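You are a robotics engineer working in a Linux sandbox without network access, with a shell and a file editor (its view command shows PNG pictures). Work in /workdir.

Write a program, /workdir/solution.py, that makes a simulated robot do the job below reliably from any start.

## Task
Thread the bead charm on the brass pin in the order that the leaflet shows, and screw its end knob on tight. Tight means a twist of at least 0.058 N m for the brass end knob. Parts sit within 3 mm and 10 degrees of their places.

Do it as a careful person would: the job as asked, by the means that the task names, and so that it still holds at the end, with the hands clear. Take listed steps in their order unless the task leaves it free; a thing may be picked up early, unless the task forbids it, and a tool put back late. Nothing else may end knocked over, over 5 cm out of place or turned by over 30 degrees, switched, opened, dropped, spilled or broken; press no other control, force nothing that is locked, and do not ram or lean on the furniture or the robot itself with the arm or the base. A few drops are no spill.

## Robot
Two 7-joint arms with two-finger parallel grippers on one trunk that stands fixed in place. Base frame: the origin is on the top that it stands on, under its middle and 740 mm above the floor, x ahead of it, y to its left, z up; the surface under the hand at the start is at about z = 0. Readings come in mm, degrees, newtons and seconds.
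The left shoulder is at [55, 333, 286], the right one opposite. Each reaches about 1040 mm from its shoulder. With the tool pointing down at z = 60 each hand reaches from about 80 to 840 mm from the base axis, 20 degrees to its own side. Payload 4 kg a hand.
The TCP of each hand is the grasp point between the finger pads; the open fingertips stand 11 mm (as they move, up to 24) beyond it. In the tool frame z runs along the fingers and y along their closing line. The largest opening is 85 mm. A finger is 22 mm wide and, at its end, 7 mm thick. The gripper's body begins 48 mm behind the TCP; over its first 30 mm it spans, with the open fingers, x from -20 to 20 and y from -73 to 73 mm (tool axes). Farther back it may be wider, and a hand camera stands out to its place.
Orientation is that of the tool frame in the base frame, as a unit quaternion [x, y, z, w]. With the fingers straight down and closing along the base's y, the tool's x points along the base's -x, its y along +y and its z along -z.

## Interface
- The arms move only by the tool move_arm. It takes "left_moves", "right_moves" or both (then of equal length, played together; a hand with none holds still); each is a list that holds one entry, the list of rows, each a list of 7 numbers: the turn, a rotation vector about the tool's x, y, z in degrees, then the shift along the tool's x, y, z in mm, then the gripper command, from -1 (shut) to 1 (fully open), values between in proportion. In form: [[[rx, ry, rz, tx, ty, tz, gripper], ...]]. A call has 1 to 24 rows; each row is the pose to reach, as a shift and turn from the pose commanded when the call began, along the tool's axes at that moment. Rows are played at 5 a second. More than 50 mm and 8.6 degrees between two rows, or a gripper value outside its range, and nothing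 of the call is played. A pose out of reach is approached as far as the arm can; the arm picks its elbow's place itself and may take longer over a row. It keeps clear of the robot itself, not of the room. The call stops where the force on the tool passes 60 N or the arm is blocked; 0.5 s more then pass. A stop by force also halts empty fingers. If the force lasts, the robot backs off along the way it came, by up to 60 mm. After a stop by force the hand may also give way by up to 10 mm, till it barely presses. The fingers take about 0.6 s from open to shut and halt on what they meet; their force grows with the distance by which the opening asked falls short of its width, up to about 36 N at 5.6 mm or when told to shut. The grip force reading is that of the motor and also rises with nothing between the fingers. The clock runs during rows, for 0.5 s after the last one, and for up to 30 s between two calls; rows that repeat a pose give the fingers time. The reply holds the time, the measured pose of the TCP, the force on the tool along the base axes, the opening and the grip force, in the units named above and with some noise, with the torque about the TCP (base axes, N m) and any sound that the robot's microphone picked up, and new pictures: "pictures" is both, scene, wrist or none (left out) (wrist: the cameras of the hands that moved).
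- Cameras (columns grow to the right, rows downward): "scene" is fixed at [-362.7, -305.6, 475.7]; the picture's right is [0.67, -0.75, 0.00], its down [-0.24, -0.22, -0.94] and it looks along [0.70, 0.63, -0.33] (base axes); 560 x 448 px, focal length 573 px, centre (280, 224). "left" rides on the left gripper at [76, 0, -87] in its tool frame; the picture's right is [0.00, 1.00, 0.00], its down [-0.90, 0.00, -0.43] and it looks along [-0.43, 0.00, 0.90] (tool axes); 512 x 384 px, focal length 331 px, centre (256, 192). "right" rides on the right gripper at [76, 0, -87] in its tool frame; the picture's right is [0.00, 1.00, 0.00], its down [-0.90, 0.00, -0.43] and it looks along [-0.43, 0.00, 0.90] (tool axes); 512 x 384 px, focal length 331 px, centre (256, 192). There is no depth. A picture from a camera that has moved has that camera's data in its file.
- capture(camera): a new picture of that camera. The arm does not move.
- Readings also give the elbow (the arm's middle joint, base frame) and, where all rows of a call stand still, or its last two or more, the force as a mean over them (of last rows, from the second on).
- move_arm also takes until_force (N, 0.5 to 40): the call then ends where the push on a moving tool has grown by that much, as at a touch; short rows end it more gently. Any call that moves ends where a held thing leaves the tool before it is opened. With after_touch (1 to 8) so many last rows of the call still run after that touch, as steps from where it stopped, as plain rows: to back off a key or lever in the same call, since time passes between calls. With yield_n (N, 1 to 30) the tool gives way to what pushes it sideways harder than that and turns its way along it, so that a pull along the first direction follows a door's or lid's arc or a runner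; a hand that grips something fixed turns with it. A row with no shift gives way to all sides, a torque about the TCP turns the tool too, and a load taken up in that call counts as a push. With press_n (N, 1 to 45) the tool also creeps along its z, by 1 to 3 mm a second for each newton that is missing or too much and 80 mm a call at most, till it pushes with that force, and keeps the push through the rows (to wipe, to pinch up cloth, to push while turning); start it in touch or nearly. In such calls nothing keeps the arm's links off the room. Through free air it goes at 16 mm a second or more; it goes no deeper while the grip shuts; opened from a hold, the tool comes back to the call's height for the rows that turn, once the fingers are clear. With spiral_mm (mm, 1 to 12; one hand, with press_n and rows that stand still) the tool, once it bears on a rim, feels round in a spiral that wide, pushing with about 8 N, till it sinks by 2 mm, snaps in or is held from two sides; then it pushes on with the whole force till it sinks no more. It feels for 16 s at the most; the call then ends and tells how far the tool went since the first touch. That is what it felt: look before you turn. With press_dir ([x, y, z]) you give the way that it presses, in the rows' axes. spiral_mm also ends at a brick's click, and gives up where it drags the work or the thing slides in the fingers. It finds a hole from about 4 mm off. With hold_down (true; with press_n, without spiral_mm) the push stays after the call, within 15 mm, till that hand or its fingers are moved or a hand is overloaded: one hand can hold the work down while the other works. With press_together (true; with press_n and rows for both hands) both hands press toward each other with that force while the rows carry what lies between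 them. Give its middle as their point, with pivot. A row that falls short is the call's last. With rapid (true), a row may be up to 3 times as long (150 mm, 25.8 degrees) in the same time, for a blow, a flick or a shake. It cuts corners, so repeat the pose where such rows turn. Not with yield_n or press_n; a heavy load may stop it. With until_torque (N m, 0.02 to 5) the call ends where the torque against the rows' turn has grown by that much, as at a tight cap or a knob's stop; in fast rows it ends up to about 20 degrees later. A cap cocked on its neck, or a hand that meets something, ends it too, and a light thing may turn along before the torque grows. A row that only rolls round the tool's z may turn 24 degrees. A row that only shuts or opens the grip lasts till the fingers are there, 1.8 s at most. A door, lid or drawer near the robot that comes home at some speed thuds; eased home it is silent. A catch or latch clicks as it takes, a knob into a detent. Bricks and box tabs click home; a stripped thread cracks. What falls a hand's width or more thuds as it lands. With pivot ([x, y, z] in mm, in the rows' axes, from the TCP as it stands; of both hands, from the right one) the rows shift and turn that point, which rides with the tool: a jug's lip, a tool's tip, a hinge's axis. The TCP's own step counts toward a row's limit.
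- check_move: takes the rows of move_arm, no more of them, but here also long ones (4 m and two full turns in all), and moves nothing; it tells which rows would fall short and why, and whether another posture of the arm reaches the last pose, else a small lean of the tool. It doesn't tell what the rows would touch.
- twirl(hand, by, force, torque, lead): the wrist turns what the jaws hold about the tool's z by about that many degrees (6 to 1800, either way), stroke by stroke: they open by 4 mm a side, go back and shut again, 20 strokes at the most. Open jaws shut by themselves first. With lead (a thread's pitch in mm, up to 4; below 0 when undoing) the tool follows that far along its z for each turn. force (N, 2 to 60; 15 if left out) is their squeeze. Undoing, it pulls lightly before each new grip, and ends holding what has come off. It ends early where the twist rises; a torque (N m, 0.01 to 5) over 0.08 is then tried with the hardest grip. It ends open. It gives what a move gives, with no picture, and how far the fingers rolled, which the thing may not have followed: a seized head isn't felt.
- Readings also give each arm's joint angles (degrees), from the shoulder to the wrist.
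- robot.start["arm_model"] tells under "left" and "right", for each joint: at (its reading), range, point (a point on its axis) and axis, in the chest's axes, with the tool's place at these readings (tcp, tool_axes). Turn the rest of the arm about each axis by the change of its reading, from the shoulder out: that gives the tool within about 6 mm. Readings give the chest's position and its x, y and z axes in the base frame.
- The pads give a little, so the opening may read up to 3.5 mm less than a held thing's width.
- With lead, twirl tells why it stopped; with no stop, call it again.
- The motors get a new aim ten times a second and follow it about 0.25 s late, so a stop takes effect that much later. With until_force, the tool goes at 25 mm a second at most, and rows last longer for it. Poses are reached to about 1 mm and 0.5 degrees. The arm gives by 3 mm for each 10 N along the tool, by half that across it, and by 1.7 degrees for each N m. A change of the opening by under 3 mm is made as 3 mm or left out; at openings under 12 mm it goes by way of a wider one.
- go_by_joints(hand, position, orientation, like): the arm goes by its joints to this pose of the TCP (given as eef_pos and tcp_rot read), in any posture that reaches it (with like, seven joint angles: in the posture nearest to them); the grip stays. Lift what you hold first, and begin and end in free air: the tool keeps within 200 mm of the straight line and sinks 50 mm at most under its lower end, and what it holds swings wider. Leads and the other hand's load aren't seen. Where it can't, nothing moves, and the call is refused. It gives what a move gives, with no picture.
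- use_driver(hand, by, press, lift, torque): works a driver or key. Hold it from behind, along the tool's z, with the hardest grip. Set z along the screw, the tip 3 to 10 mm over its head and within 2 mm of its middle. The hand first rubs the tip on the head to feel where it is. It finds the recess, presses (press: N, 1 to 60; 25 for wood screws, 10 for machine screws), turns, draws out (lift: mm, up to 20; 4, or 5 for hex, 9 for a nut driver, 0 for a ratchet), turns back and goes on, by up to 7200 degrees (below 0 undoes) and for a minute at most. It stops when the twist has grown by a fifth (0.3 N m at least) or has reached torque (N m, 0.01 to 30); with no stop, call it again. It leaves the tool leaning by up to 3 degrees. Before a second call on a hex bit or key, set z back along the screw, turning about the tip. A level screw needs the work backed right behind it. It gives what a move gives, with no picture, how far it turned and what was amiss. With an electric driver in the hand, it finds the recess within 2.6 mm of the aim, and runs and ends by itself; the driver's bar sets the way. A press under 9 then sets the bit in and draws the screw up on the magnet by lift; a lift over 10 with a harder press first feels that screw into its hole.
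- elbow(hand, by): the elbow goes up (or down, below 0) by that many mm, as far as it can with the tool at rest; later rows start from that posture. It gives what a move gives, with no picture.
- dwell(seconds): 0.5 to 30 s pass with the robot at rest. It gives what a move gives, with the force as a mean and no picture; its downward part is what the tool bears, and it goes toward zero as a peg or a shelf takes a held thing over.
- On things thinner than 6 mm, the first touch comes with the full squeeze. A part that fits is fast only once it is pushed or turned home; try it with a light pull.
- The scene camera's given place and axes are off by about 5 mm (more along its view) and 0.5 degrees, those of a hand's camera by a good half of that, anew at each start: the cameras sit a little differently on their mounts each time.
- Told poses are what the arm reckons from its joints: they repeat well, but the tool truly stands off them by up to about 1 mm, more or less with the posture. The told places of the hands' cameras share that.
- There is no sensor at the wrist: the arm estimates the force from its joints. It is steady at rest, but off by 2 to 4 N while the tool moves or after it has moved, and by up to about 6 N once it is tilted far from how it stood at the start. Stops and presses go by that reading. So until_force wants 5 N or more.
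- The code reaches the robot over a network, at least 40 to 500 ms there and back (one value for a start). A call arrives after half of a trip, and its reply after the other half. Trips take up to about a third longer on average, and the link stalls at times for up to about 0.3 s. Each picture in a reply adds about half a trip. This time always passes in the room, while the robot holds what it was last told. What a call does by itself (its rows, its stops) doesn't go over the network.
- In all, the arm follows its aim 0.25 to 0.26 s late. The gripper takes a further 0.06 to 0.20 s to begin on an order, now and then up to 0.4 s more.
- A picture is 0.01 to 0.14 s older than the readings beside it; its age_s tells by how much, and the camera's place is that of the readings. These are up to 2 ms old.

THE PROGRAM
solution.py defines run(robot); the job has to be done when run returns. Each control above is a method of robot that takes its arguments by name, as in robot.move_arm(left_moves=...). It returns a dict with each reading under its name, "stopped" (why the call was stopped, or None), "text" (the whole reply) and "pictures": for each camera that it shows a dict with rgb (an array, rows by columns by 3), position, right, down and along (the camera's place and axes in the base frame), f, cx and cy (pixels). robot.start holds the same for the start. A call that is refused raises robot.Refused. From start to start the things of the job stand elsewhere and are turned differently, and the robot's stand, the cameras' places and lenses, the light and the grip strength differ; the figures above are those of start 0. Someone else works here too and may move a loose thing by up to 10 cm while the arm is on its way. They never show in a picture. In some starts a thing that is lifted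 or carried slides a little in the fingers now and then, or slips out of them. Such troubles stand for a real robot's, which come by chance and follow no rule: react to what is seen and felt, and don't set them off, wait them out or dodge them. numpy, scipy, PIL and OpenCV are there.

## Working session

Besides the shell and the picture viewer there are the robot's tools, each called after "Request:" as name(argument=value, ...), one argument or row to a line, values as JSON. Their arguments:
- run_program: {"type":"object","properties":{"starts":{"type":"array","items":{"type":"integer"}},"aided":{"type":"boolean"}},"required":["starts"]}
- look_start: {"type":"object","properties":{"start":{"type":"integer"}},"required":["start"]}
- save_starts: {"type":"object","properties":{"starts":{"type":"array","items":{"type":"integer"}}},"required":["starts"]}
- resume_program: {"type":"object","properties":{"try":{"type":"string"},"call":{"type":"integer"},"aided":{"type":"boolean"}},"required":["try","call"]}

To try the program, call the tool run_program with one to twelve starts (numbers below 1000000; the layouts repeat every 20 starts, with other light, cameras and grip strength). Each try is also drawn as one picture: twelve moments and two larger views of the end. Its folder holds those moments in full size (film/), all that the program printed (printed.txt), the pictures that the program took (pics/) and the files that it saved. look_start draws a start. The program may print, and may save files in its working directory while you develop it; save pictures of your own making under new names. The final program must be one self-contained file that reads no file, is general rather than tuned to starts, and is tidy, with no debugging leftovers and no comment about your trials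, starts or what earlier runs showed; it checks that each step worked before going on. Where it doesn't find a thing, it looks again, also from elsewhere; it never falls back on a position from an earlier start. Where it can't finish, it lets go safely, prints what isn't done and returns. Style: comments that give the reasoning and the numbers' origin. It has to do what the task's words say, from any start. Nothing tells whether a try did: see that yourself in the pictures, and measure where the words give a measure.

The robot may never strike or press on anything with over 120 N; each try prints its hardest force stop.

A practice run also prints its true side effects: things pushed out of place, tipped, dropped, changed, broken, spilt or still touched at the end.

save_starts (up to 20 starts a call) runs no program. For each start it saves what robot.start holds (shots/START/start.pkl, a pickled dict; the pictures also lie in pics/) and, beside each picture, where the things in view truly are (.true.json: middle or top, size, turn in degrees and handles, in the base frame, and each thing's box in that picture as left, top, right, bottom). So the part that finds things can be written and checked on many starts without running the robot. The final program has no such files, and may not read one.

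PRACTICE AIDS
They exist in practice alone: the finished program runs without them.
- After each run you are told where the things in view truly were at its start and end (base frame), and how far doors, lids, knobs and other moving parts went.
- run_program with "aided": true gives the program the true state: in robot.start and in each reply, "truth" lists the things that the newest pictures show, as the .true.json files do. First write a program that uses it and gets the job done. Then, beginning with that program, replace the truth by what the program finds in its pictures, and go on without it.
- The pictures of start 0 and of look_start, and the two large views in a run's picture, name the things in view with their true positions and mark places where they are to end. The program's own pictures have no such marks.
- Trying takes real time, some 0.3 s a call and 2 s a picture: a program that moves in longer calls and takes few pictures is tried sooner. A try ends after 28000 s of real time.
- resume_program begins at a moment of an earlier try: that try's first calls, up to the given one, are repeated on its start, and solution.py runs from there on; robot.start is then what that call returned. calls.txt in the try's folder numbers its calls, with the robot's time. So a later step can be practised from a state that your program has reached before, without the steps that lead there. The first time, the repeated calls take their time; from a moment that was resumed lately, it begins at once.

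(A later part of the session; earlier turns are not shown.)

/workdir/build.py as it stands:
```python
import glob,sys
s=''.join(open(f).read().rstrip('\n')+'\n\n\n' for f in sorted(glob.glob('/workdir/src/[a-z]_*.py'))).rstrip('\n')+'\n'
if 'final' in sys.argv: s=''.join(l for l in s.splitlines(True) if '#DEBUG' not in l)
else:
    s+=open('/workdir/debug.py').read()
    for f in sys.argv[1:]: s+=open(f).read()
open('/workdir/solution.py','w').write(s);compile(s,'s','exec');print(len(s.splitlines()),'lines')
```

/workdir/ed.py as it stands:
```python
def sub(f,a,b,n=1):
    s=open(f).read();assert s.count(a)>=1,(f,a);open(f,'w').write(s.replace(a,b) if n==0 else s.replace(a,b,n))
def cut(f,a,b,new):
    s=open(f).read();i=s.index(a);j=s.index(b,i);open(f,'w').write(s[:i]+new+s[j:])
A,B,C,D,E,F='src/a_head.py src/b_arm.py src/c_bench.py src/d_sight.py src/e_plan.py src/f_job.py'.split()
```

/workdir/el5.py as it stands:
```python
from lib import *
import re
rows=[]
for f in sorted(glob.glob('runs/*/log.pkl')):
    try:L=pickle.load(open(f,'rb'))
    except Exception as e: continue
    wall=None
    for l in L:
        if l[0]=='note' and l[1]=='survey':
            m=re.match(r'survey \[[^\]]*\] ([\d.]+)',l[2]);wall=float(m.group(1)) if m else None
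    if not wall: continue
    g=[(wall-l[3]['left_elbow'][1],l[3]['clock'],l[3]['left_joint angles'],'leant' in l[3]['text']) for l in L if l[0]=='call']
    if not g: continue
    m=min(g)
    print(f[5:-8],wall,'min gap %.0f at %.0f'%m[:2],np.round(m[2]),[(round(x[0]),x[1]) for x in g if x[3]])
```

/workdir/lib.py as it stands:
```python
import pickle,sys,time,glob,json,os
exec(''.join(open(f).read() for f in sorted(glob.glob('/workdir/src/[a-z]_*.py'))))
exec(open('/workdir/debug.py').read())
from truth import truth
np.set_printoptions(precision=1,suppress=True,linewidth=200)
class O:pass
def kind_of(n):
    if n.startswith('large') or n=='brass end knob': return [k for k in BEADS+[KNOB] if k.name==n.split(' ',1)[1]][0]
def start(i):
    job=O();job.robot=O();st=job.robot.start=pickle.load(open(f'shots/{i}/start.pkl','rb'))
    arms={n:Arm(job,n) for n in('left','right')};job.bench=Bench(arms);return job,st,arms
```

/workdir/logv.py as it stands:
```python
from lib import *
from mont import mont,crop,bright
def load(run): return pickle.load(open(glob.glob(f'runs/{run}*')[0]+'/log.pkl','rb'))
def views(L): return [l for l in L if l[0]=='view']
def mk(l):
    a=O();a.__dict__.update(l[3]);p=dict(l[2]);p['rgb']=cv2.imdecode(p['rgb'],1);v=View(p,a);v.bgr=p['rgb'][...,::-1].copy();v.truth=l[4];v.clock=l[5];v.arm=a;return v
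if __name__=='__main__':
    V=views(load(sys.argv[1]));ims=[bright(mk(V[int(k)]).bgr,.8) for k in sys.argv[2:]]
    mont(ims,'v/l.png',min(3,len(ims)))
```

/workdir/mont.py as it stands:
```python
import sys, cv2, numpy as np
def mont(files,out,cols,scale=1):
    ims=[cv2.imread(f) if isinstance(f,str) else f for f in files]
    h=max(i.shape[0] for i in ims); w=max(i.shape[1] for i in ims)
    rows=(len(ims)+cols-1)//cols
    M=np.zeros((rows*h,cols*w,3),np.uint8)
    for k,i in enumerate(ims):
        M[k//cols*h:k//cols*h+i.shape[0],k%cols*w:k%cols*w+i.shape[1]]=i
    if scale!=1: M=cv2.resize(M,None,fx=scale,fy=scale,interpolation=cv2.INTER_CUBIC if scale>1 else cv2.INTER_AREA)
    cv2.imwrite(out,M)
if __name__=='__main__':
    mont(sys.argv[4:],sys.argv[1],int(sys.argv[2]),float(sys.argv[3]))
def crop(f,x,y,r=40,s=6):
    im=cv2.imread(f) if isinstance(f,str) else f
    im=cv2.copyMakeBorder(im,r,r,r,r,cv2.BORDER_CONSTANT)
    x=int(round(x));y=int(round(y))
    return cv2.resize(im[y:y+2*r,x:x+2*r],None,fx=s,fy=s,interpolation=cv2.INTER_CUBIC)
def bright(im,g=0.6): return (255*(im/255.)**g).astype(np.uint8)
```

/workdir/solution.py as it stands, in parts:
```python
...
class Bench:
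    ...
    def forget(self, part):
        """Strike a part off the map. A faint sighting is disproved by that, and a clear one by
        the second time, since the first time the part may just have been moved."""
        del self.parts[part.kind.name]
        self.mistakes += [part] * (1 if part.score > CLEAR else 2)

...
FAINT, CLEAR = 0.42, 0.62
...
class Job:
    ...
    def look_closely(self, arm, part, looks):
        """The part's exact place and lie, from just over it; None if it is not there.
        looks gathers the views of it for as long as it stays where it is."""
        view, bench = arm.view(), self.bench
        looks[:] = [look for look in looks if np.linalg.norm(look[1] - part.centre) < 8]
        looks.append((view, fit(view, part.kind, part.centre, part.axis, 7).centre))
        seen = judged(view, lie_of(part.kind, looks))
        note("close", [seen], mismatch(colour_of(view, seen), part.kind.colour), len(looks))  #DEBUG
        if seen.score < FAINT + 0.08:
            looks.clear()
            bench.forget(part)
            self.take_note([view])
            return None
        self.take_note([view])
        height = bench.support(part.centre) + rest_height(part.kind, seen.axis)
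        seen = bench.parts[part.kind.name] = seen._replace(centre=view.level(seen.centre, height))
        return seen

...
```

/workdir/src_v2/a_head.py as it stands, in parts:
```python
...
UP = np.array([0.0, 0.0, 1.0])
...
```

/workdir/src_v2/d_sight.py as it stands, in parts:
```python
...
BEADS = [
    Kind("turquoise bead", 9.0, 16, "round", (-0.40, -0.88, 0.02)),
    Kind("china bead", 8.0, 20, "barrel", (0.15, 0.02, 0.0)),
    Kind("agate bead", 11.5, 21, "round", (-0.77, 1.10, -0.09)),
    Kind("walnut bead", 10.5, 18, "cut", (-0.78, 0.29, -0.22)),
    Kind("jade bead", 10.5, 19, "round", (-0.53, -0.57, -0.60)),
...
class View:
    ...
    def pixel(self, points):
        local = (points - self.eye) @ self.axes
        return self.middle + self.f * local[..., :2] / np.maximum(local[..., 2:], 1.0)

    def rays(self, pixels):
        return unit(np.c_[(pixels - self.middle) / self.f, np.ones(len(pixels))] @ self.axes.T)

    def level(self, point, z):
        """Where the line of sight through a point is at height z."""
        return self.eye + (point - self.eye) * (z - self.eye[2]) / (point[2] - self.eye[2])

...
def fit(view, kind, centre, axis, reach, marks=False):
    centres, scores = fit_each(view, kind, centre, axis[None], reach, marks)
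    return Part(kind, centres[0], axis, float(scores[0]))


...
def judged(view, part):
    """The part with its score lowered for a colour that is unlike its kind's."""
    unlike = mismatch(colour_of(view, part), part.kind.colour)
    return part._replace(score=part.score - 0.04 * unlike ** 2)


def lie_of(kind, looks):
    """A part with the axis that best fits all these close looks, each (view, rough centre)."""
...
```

```bash
cd /workdir; python3 el5.py | grep ^037; for s in 2000 2001 2003 2004 2006 2007 2008 2009 2012 2015 2016 2018; do echo == $s; grep -E "RETRY|ELBOW|leant|search|twist|left the tool|SWING|heard|cpu" runs/037_start$s/notes.txt | cut -c1-150; done
```

```text
037_start2000 444.0 min gap 90 at 134 [ -5.  27. -16. 135.  49.  36.  26.] []
037_start2001 489.0 min gap 108 at 204 [-13.  29.   4. 137. -10.  14. 106.] []
037_start2003 491.0 min gap 145 at 36 [  8. -10. -12. 117.  -0.  73.  -8.] []
037_start2004 445.0 min gap 96 at 57 [ 10. -11.   3. 117. -23.  63.  69.] []
037_start2006 539.0 min gap 111 at 419 [-22.  37.  -6. 142.  32.  28.  -6.] []
037_start2007 443.0 min gap 95 at 35 [ 10. -10. -10. 117.   0.  73.  -8.] []
037_start2008 549.0 min gap 129 at 371 [-21.  34.   6. 143. -21.  24.   7.] []
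037_start2009 444.0 min gap 96 at 36 [ 10. -10. -10. 117.   0.  73.  -8.] []
037_start2012 442.0 min gap 95 at 36 [  9. -10. -11. 117.  -0.  73.  -8.] []
037_start2015 442.0 min gap 91 at 146 [ -5.  27.  -6. 141.  -4.  36.  -8.] []
037_start2016 493.0 min gap 129 at 299 [  39.   -7.   18.  129.   -3.   55. -109.] []
037_start2018 442.0 min gap 94 at 119 [ -6.  17. -11. 137. -45.  32. -55.] []
== 2000
[548] #220 twirl: fingers rolled: 71.0 | stopped: the twist at the wrist rose to the torque asked for [320.5, 182.6, 182.9] 24.8
[562] #222 twirl: fingers rolled: 2.0 | stopped: the twist at the wrist rose to the torque asked for [319.8, 182.2, 182.5] 25.1
[578] cpu 42.770126382
== 2001
[563] #230 twirl: fingers rolled: 71.0 | stopped: the twist at the wrist rose to the torque asked for [319.7, 231.2, 182.9] 24.8
[578] #232 twirl: fingers rolled: 2.0 | stopped: the twist at the wrist rose to the torque asked for [319.8, 230.1, 182.3] 24.8
[592] cpu 39.779304176
== 2003
[571] #236 twirl: fingers rolled: 71.0 | stopped: the twist at the wrist rose to the torque asked for [319.5, 233.3, 183.0] 24.9
[585] #238 twirl: fingers rolled: 3.0 | stopped: the twist at the wrist rose to the torque asked for [320.5, 233.8, 182.6] 24.9
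[601] cpu 45.837341111
== 2004
[164] search [<china [385.6 244.   10. ]  s=0.79>] 3 1
[746] #272 twirl: fingers rolled: 71.0 | stopped: the twist at the wrist rose to the torque asked for [270.2, 182.0, 181.8] 24.8
[760] #274 twirl: fingers rolled: 2.0 | stopped: the twist at the wrist rose to the torque asked for [269.8, 182.0, 181.7] 24.8
[779] cpu 67.463928415
== 2006
[300] search [None] 3 1
[300] RETRY china bead it is not to be seen on the bench
[360] search [<china [209.   22.8  10. ]  s=0.58>] 3 1
[868] #317 twirl: fingers rolled: 70.0 | stopped: the twist at the wrist rose to the torque asked for [270.3, 282.4, 181.8] 24.8
[884] #319 twirl: fingers rolled: 2.0 | stopped: the twist at the wrist rose to the torque asked for [269.6, 281.6, 182.2] 24.4
[902] cpu 92.860485224
== 2007
[529] #221 twirl: fingers rolled: 94.0 | stopped: the twist at the wrist rose to the torque asked for [320.6, 181.1, 183.1] 24.8
[542] #223 twirl: fingers rolled: 3.0 | stopped: the twist at the wrist rose to the torque asked for [320.2, 180.3, 182.8] 24.8
[559] cpu 45.286474185
== 2008
[282] RETRY amber bead it is not in the fingers, which are 0.0 mm apart
[309] search [<amber [175.2 162.2   9. ]  s=1.01>] 3 1
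[612] #240 twirl: fingers rolled: 71.0 | stopped: the twist at the wrist rose to the torque asked for [320.4, 283.1, 181.9] 25.1
[627] #242 twirl: fingers rolled: 2.0 | stopped: the twist at the wrist rose to the torque asked for [319.6, 282.3, 182.0] 24.8
[642] cpu 57.425588445
== 2009
[524] #209 twirl: fingers rolled: 71.0 | stopped: the twist at the wrist rose to the torque asked for [319.8, 181.6, 182.2] 24.8
[539] #211 twirl: fingers rolled: 2.0 | stopped: the twist at the wrist rose to the torque asked for [319.4, 182.7, 181.9] 24.8
[555] cpu 40.287143399
== 2012
[590] #238 twirl: fingers rolled: 70.0 | stopped: the twist at the wrist rose to the torque asked for [320.0, 182.8, 182.0] 24.8
[605] #240 twirl: fingers rolled: 2.0 | stopped: the twist at the wrist rose to the torque asked for [319.8, 182.8, 181.5] 24.8
[620] cpu 44.837186254
== 2015
[584] #223 twirl: fingers rolled: 117.0 | stopped: the twist at the wrist rose to the torque asked for [321.4, 183.0, 183.1] 25.2
[599] #225 twirl: fingers rolled: 2.0 | stopped: the twist at the wrist rose to the torque asked for [320.6, 183.6, 182.9] 25.2
[617] cpu 40.226681156
== 2016
[598] #236 twirl: fingers rolled: 103.0 | stopped: the twist at the wrist rose to the torque asked for [270.7, 230.7, 182.8] 25.2
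[612] #238 twirl: fingers rolled: 2.0 | stopped: the twist at the wrist rose to the torque asked for [270.8, 230.3, 182.4] 25.2
[629] cpu 42.449154683
== 2018
[697] #280 twirl: fingers rolled: 71.0 | stopped: the twist at the wrist rose to the torque asked for [319.6, 181.4, 183.0] 24.8
[712] #282 twirl: fingers rolled: 3.0 | stopped: the twist at the wrist rose to the torque asked for [320.1, 181.7, 182.4] 24.8
[727] cpu 57.312675101
```

```bash
cd /workdir && grep -v truth runs/037_start2006/notes.txt | awk '/done turquoise/{f=1} f{print} /done china/{exit}' | cut -c1-230; grep survey runs/037_start2006/notes.txt
```

```text
[132] done turquoise bead
[132] grasp right [57. 15. 15. 92. -4. 74.  4.] <[242.  347.8  26.9 -90.   -5. ] off [ 4.7  0.  17.3] up -5 room 3.6 False>
[172] #63 view 9 right
[172] close [<china [240.9 353.5  10.2]  s=0.69>] 1.20 1
[181] release [209.57  16.56  27.57 -90.    -5.  ]
[221] grasp left None <[210.2  23.4  26.  180.    0. ] off [ 0.  0. 16.] up 0 room 24.0 True>
[226] #85 view 10 left
[226] close [<china [211.2  23.    9.5] [-0.4   0.    0.92] s=0.53>] 1.29 1
[226] grasp left None <[212.2  23.   26.  180.    0. ] off [ 0.   0.  14.7] up 24 room 24.0 True>
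[232] #87 view 11 left
[232] close [<china [210.7  23.1  12.1]  s=0.48>] 1.28 2
[239] #90 view 12 left
[246] #93 view 13 left
[260] #99 view 14 left
[271] #101 view 15 left
[281] #104 view 16 left
[286] #106 view 17 left
[293] #108 view 18 left
[300] #110 view 19 left
[300] search [None] 3 1
[300] on pin [270.48 281.09  54.61] [<china [271.6 283.7  54.2]  s=-7.50>] [-0.45 -0.9   0.02] 14.37
[300] on pin [270.48 281.09  54.61] [<china [272.7 282.   54.1]  s=-6.87>] [-0.65 -0.85  0.01] 13.81
[300] on pin [270.48 281.09  54.61] [<china [271.3 280.8  54.5]  s=-6.13>] [-0.77 -0.8  -0.  ] 13.12
[300] RETRY china bead it is not to be seen on the bench
[306] #112 view 20 left
[312] #115 view 21 left
[320] #118 view 22 left
[331] #120 view 23 left
[341] #123 view 24 left
[347] #125 view 25 left
[353] #127 view 26 left
[360] #129 view 27 left
[360] search [<china [209.   22.8  10. ]  s=0.58>] 3 1
[360] grasp left None <[209.   22.8  26.  210.    0. ] off [ 0.  0. 16.] up 0 room 24.0 True>
[370] #132 view 28 left
[370] close [<china [209.9  22.8   9.6]  s=0.51>] 1.58 1
[388] #141 view 29 left
[388] #142 view 30 right
[388] aim [271.07 281.08 190.5 ] [<china [271.4 280.3 191.1]  s=0.64> <china [271.9 281.  190.1]  s=0.52>] [[269.99 281.21 162.55] [270.48 281.1  162.64]]
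[388] met [271.68 279.86 190.43] [270.23 281.25 162.58] 0.50 -0.11 [-1.22  0.62 16.08] [ 0.  0. 16.]
[395] fed [269.55 282.49 188.66 270.     0.  ] [269.6  281.6  177.   270.32  -0.32] 11.66
[402] #150 view 31 right
[402] on pin [270.23 281.25  54.58] [<china [269.6 280.8  54.1]  s=0.58>] [ 0.22  0.01 -0.02] 0.34
[402] done china bead
[66] survey [269.57 282.72] 539.00 [470.57 0.06] [0.21 0.37 0.29] 3 1 [<walnut [322.7 496.4   9. ]  s=0.98> <quartz [227.3 173.5  21. ]  s=0.84> <end [428.9 291.4   8.5]  s=0.77> <china [242. 354.  10.]  s=0.83> <obsidian [304.5 243.6   7.5]  s=0.99> <jade [341.4 232.5   9.5]  s=1.04> <glass [227.4 391.5  20.5]  s=1.07> <amethyst [331.3 443.4  19. ]  s=1.06> <turquoise [185.7 304.4   8. ]  s=1.04> <amber [400.2 112.    9. ]  s=1.04> <agate [174.5 430.5  10.5]  s=1.08>]
```

```bash
cd /workdir && python3 logv.py 037_start2006 9 10 11 13 27 28 >/dev/null; cat runs/02[5-9]*/notes.txt runs/03*/notes.txt runs/021*/notes.txt runs/020*/notes.txt 2>/dev/null | grep ' close ' | sed -E 's/.*<([a-z]+) .*s=(-?[0-9.]+)>\] ([0-9.]+) .*/\1 \2 \3/' | sort -k1,1 -k2,2n | awk '{a[$1]=a[$1]" "$2; n[$1]++} END{for(k in a) print k, n[k], substr(a[k],1,110)}'
```

```text
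end 54  0.63 0.64 0.65 0.67 0.68 0.68 0.69 0.69 0.69 0.69 0.69 0.70 0.70 0.70 0.71 0.71 0.71 0.71 0.72 0.72 0.72 0.72
agate 41  -0.64 -0.46 0.62 0.84 0.87 0.88 0.90 0.91 0.92 0.92 0.92 0.93 0.93 0.93 0.93 0.93 0.93 0.94 0.94 0.94 0.94 0.
walnut 40  -0.18 0.72 0.72 0.73 0.74 0.75 0.75 0.75 0.76 0.76 0.77 0.78 0.78 0.78 0.79 0.79 0.79 0.80 0.80 0.80 0.80 0.8
obsidian 37  0.78 0.78 0.78 0.79 0.79 0.80 0.81 0.81 0.82 0.84 0.84 0.84 0.84 0.85 0.86 0.87 0.87 0.87 0.88 0.88 0.89 0.89
amber 48  -0.32 0.06 0.16 0.68 0.71 0.72 0.73 0.74 0.84 0.86 0.88 0.89 0.90 0.90 0.91 0.91 0.91 0.92 0.92 0.92 0.93 0.9
turquoise 39  -0.48 -0.33 -0.30 0.87 0.89 0.89 0.90 0.91 0.92 0.92 0.92 0.92 0.93 0.93 0.93 0.94 0.95 0.95 0.95 0.95 0.95 0
china 48  0.06 0.48 0.51 0.51 0.52 0.53 0.54 0.56 0.56 0.56 0.56 0.57 0.59 0.61 0.61 0.62 0.62 0.62 0.62 0.63 0.63 0.63
jade 42  -0.48 0.02 0.74 0.79 0.81 0.84 0.84 0.87 0.87 0.88 0.89 0.89 0.89 0.90 0.90 0.91 0.92 0.92 0.92 0.92 0.92 0.9
```

View /workdir/v/l.png

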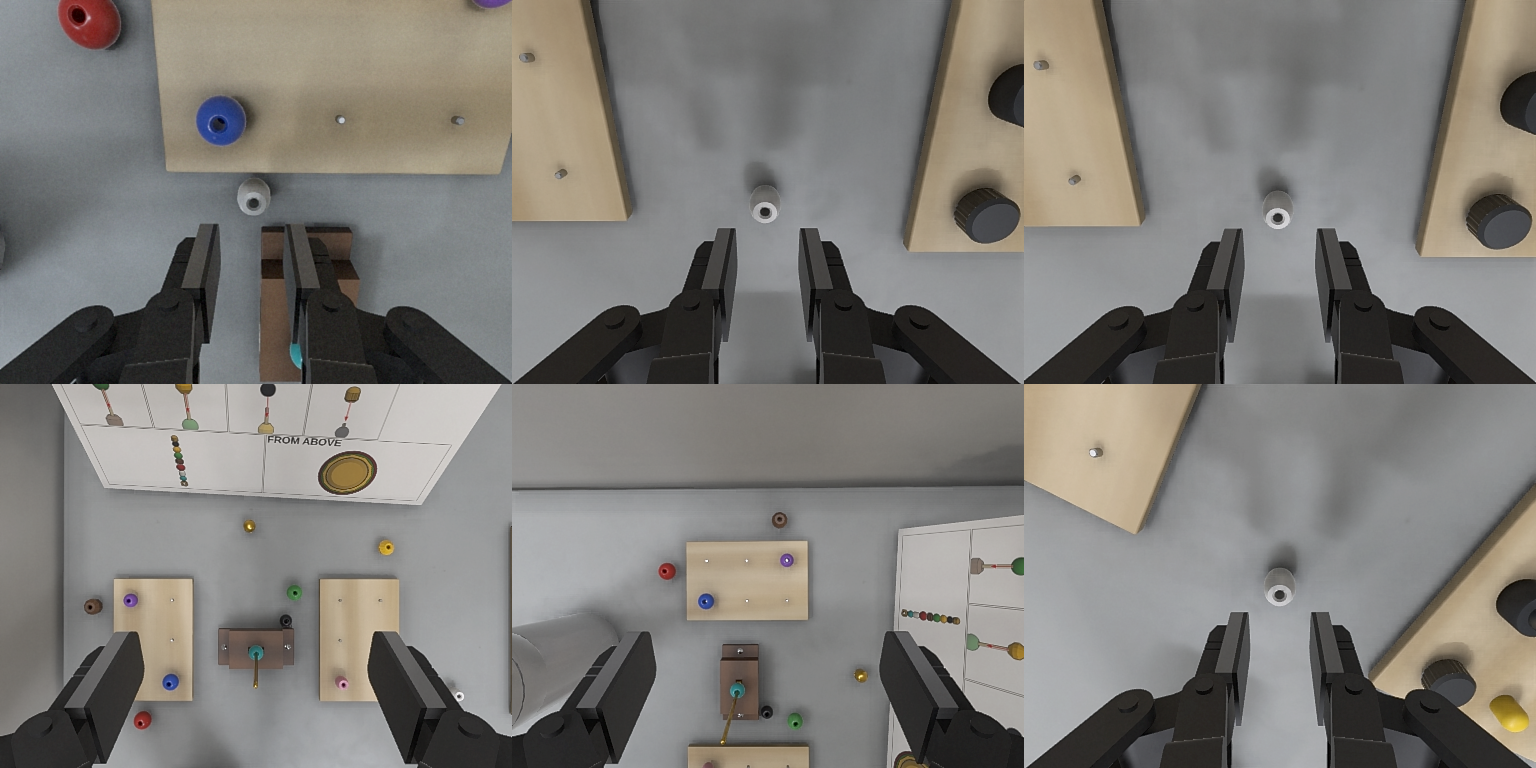

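```bash
cd /workdir && cat > neg2.py <<'E'
from logv import *
from multiprocessing import Pool
def one(run):
    rng=np.random.default_rng(1);L=pickle.load(open(run,'rb'));out=[]
    V=[l for l,n in zip(L,L[1:]) if l[0]=='view' and n[0]=='note' and n[1]=='close']
    for l in V[:6]:
        v=mk(l)
        # candidates: random spots, and the strongest small blobs (pegs, screws)
        g=np.ascontiguousarray(v.colours[...,0]);d=np.abs(cv2.GaussianBlur(g,(0,0),3)-cv2.GaussianBlur(g,(0,0),7))*cv2.erode(v.clear,np.ones((41,41),np.uint8))
        d[:40]=d[-40:]=0;d[:,:40]=d[:,-40:]=0
        pk=np.argwhere((d==cv2.dilate(d,np.ones((41,41),np.uint8)))&(d>0.02))[:,::-1];pk=pk[rng.permutation(len(pk))[:5]]
        for px in pk:
            if np.hypot(px[0]-256,px[1]-210)<50:continue
            c=v.level(v.eye+v.rays(px[None].astype(float))[0],14.)
            for kind in (BEADS[1],):
                f=fit(v,kind,c,UP,7).centre;s=judged(v,lie_of(kind,[(v,f)]));p=v.pixel(s.centre)
                out.append((s.score,crop(bright(v.bgr,.8),*p,35,2)))
    return out
if __name__=='__main__':
    with Pool(2) as p:R=sum(p.map(one,sorted(glob.glob('runs/037*/log.pkl'))),[])
    R.sort(key=lambda r:-r[0]);print(len(R),np.round([r[0] for r in R[:48]],2).tolist())
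    mont([cv2.putText(r[1].copy(),'%.2f'%r[0],(2,14),0,.5,(0,0,255),1) for r in R[:40]],'v/n.png',10)
E
OMP_NUM_THREADS=1 timeout 570 python3 neg2.py
```

```text
316 [0.5099999904632568, 0.49000000953674316, 0.4300000071525574, 0.3799999952316284, 0.3700000047683716, 0.36000001430511475, 0.3400000035762787, 0.3400000035762787, 0.33000001311302185, 0.3199999928474426, 0.3100000023841858, 0.3100000023841858, 0.3100000023841858, 0.30000001192092896, 0.30000001192092896, 0.28999999165534973, 0.28999999165534973, 0.2800000011920929, 0.2800000011920929, 0.2800000011920929, 0.27000001072883606, 0.27000001072883606, 0.27000001072883606, 0.25999999046325684, 0.25, 0.25, 0.25, 0.23999999463558197, 0.23999999463558197, 0.23999999463558197, 0.23999999463558197, 0.23999999463558197, 0.23000000417232513, 0.2199999988079071, 0.2199999988079071, 0.2199999988079071, 0.2199999988079071, 0.2199999988079071, 0.2199999988079071, 0.2199999988079071, 0.2199999988079071, 0.2199999988079071, 0.2199999988079071, 0.2199999988079071, 0.20999999344348907, 0.20999999344348907, 0.20999999344348907, 0.20999999344348907]
```

View /workdir/v/n.png

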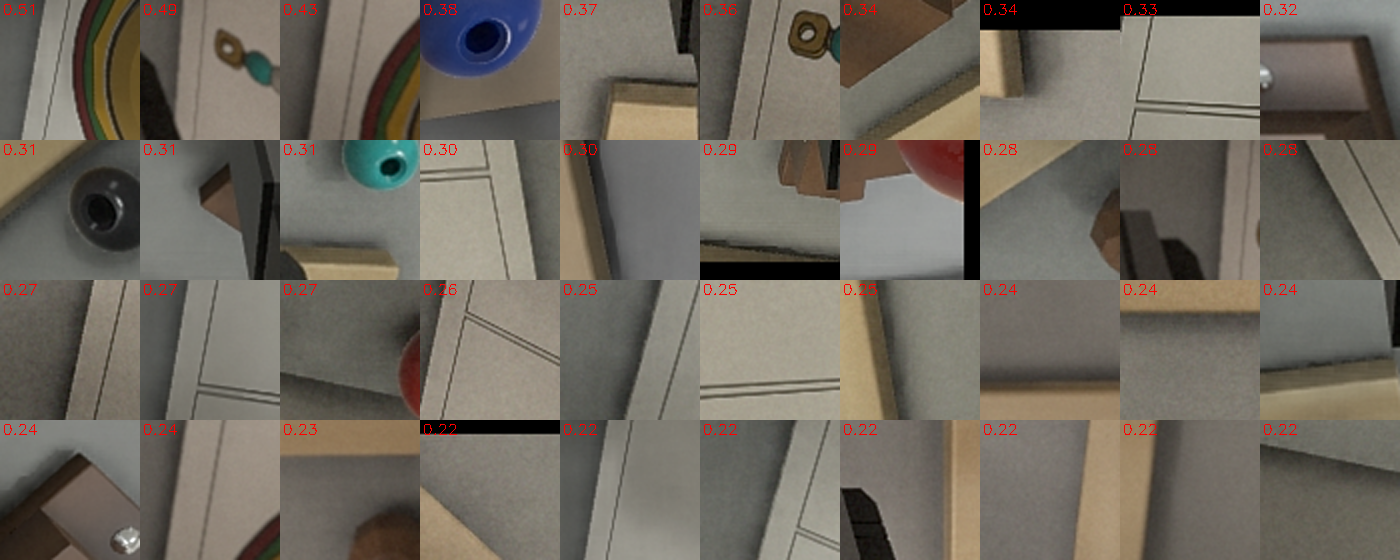

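```bash
cd /workdir && python3 - <<'E'
from ed import *
sub(F,"seen.score < FAINT + 0.08","seen.score < FAINT")
sub(C,"(1 if part.score > CLEAR else 2)","(2 if part.score < CLEAR else 1)")
E
echo on pin; cat runs/029*/notes.txt runs/032*/notes.txt runs/037*/notes.txt runs/025*/notes.txt | grep ' on pin ' | sed -E 's/.*<([a-z]+) .*s=(-?[0-9.]+)>.*/\1 \2/' | sort -k1,1 -k2,2n | awk '{a[$1]=a[$1]" "$2; n[$1]++} END{for(k in a) print k, n[k], substr(a[k],1,70)}'
echo aim; cat runs/029*/notes.txt runs/032*/notes.txt runs/037*/notes.txt runs/025*/notes.txt | grep ' aim ' | sed -E 's/.*<([a-z]+) .*s=(-?[0-9.]+)> <.*s=(-?[0-9.]+)>.*/\1 \2 \3/' | awk '{print $1, ($2<$3?$2:$3)}' | sort -k1,1 -k2,2n | awk '{a[$1]=a[$1]" "$2; n[$1]++} END{for(k in a) print k, n[k], substr(a[k],1,70)}'
echo survey china; cat runs/029*/notes.txt runs/032*/notes.txt runs/037*/notes.txt runs/025*/notes.txt | grep ' survey ' | grep -o '<china[^>]*>' | grep -o 's=.*' | sort | tr '\n' ' '
python3 build.py final && awk 'length>105{print FILENAME": "FNR": "length}' solution.py; grep -c -E "DEBUG| note\(|trace\(" solution.py; cp solution.py final_v3.py; cp -r src src_v3; diff final_v2.py final_v3.py
```

```text
on pin
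end 25  0.66 0.68 0.70 0.71 0.71 0.72 0.72 0.72 0.72 0.72 0.72 0.72 0.72 0.72
agate 25  0.68 0.70 0.70 0.71 0.71 0.72 0.72 0.73 0.73 0.73 0.73 0.73 0.73 0.73
walnut 25  0.54 0.59 0.59 0.61 0.61 0.61 0.62 0.62 0.62 0.62 0.62 0.63 0.63 0.63
obsidian 25  0.59 0.61 0.64 0.65 0.65 0.66 0.67 0.67 0.67 0.67 0.68 0.68 0.69 0.69
amber 25  0.67 0.67 0.68 0.70 0.70 0.70 0.71 0.71 0.71 0.71 0.71 0.71 0.71 0.72
turquoise 25  0.73 0.73 0.73 0.74 0.75 0.75 0.75 0.75 0.75 0.75 0.76 0.76 0.76 0.76
china 28  -7.50 -6.87 -6.13 0.53 0.55 0.56 0.57 0.57 0.58 0.58 0.58 0.58 0.58 0
jade 25  0.67 0.69 0.69 0.69 0.70 0.71 0.71 0.71 0.71 0.71 0.72 0.72 0.72 0.72
aim
end 25  0.66 0.69 0.70 0.70 0.71 0.71 0.72 0.72 0.73 0.73 0.73 0.73 0.74 0.75
agate 30  0.42 0.51 0.53 0.55 0.67 0.70 0.71 0.71 0.71 0.72 0.72 0.73 0.73 0.73
walnut 25  0.55 0.58 0.58 0.59 0.61 0.61 0.61 0.62 0.62 0.62 0.63 0.63 0.64 0.64
obsidian 25  0.65 0.66 0.68 0.69 0.69 0.69 0.70 0.70 0.71 0.71 0.71 0.71 0.72 0.73
amber 25  0.62 0.62 0.64 0.64 0.65 0.65 0.65 0.66 0.67 0.67 0.67 0.67 0.68 0.68
turquoise 30  0.69 0.69 0.69 0.70 0.71 0.71 0.72 0.72 0.72 0.72 0.73 0.73 0.73 0.73
china 25  0.35 0.40 0.42 0.42 0.43 0.43 0.43 0.44 0.45 0.46 0.46 0.46 0.47 0.48
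jade 25  0.67 0.68 0.69 0.69 0.70 0.71 0.72 0.72 0.72 0.72 0.72 0.72 0.72 0.73
survey china
s=0.61> s=0.63> s=0.64> s=0.66> s=0.67> s=0.68> s=0.68> s=0.71> s=0.73> s=0.75> s=0.79> s=0.80> s=0.81> s=0.81> s=0.83> s=0.84> s=0.84> s=0.85> s=0.85> s=0.86> s=0.87> s=0.88> s=0.88> s=0.89> s=0.90> 1543 lines
0
144a145
>         bench, elbow = self.job.bench, self.forward(joints[None])[2][0, 3, 1]
150c151
<             for poses in between(last, ways[:, k], 60, 15):
---
>             for poses in between(last, ways[:, k]):
156c157,159
<                 good &= self.job.bench.arm_room(poses, points, self.name) > 0
---
>                 good &= bench.arm_room(poses, points, self.name) > 0
>                 # The elbow's radius is 60 mm; its place is foretold to 20 and a fifth of its swing.
>                 good &= points[:, 3, 1] + np.maximum(points[:, 3, 1] - elbow, 0) / 5 < bench.wall - 80
303c306
<         self.mistakes += [part] * (1 if part.score > CLEAR else 2)
---
>         self.mistakes += [part] * (2 if part.score < CLEAR else 1)
403d405
<         # The elbow's foretold place is good to about 20 mm, the wrist's is exact.
406d407
<                                   self.wall - points[:, 3, 1] - 80,
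1224c1225
<         if seen.score < FAINT + 0.08:
---
>         if seen.score < FAINT:
```

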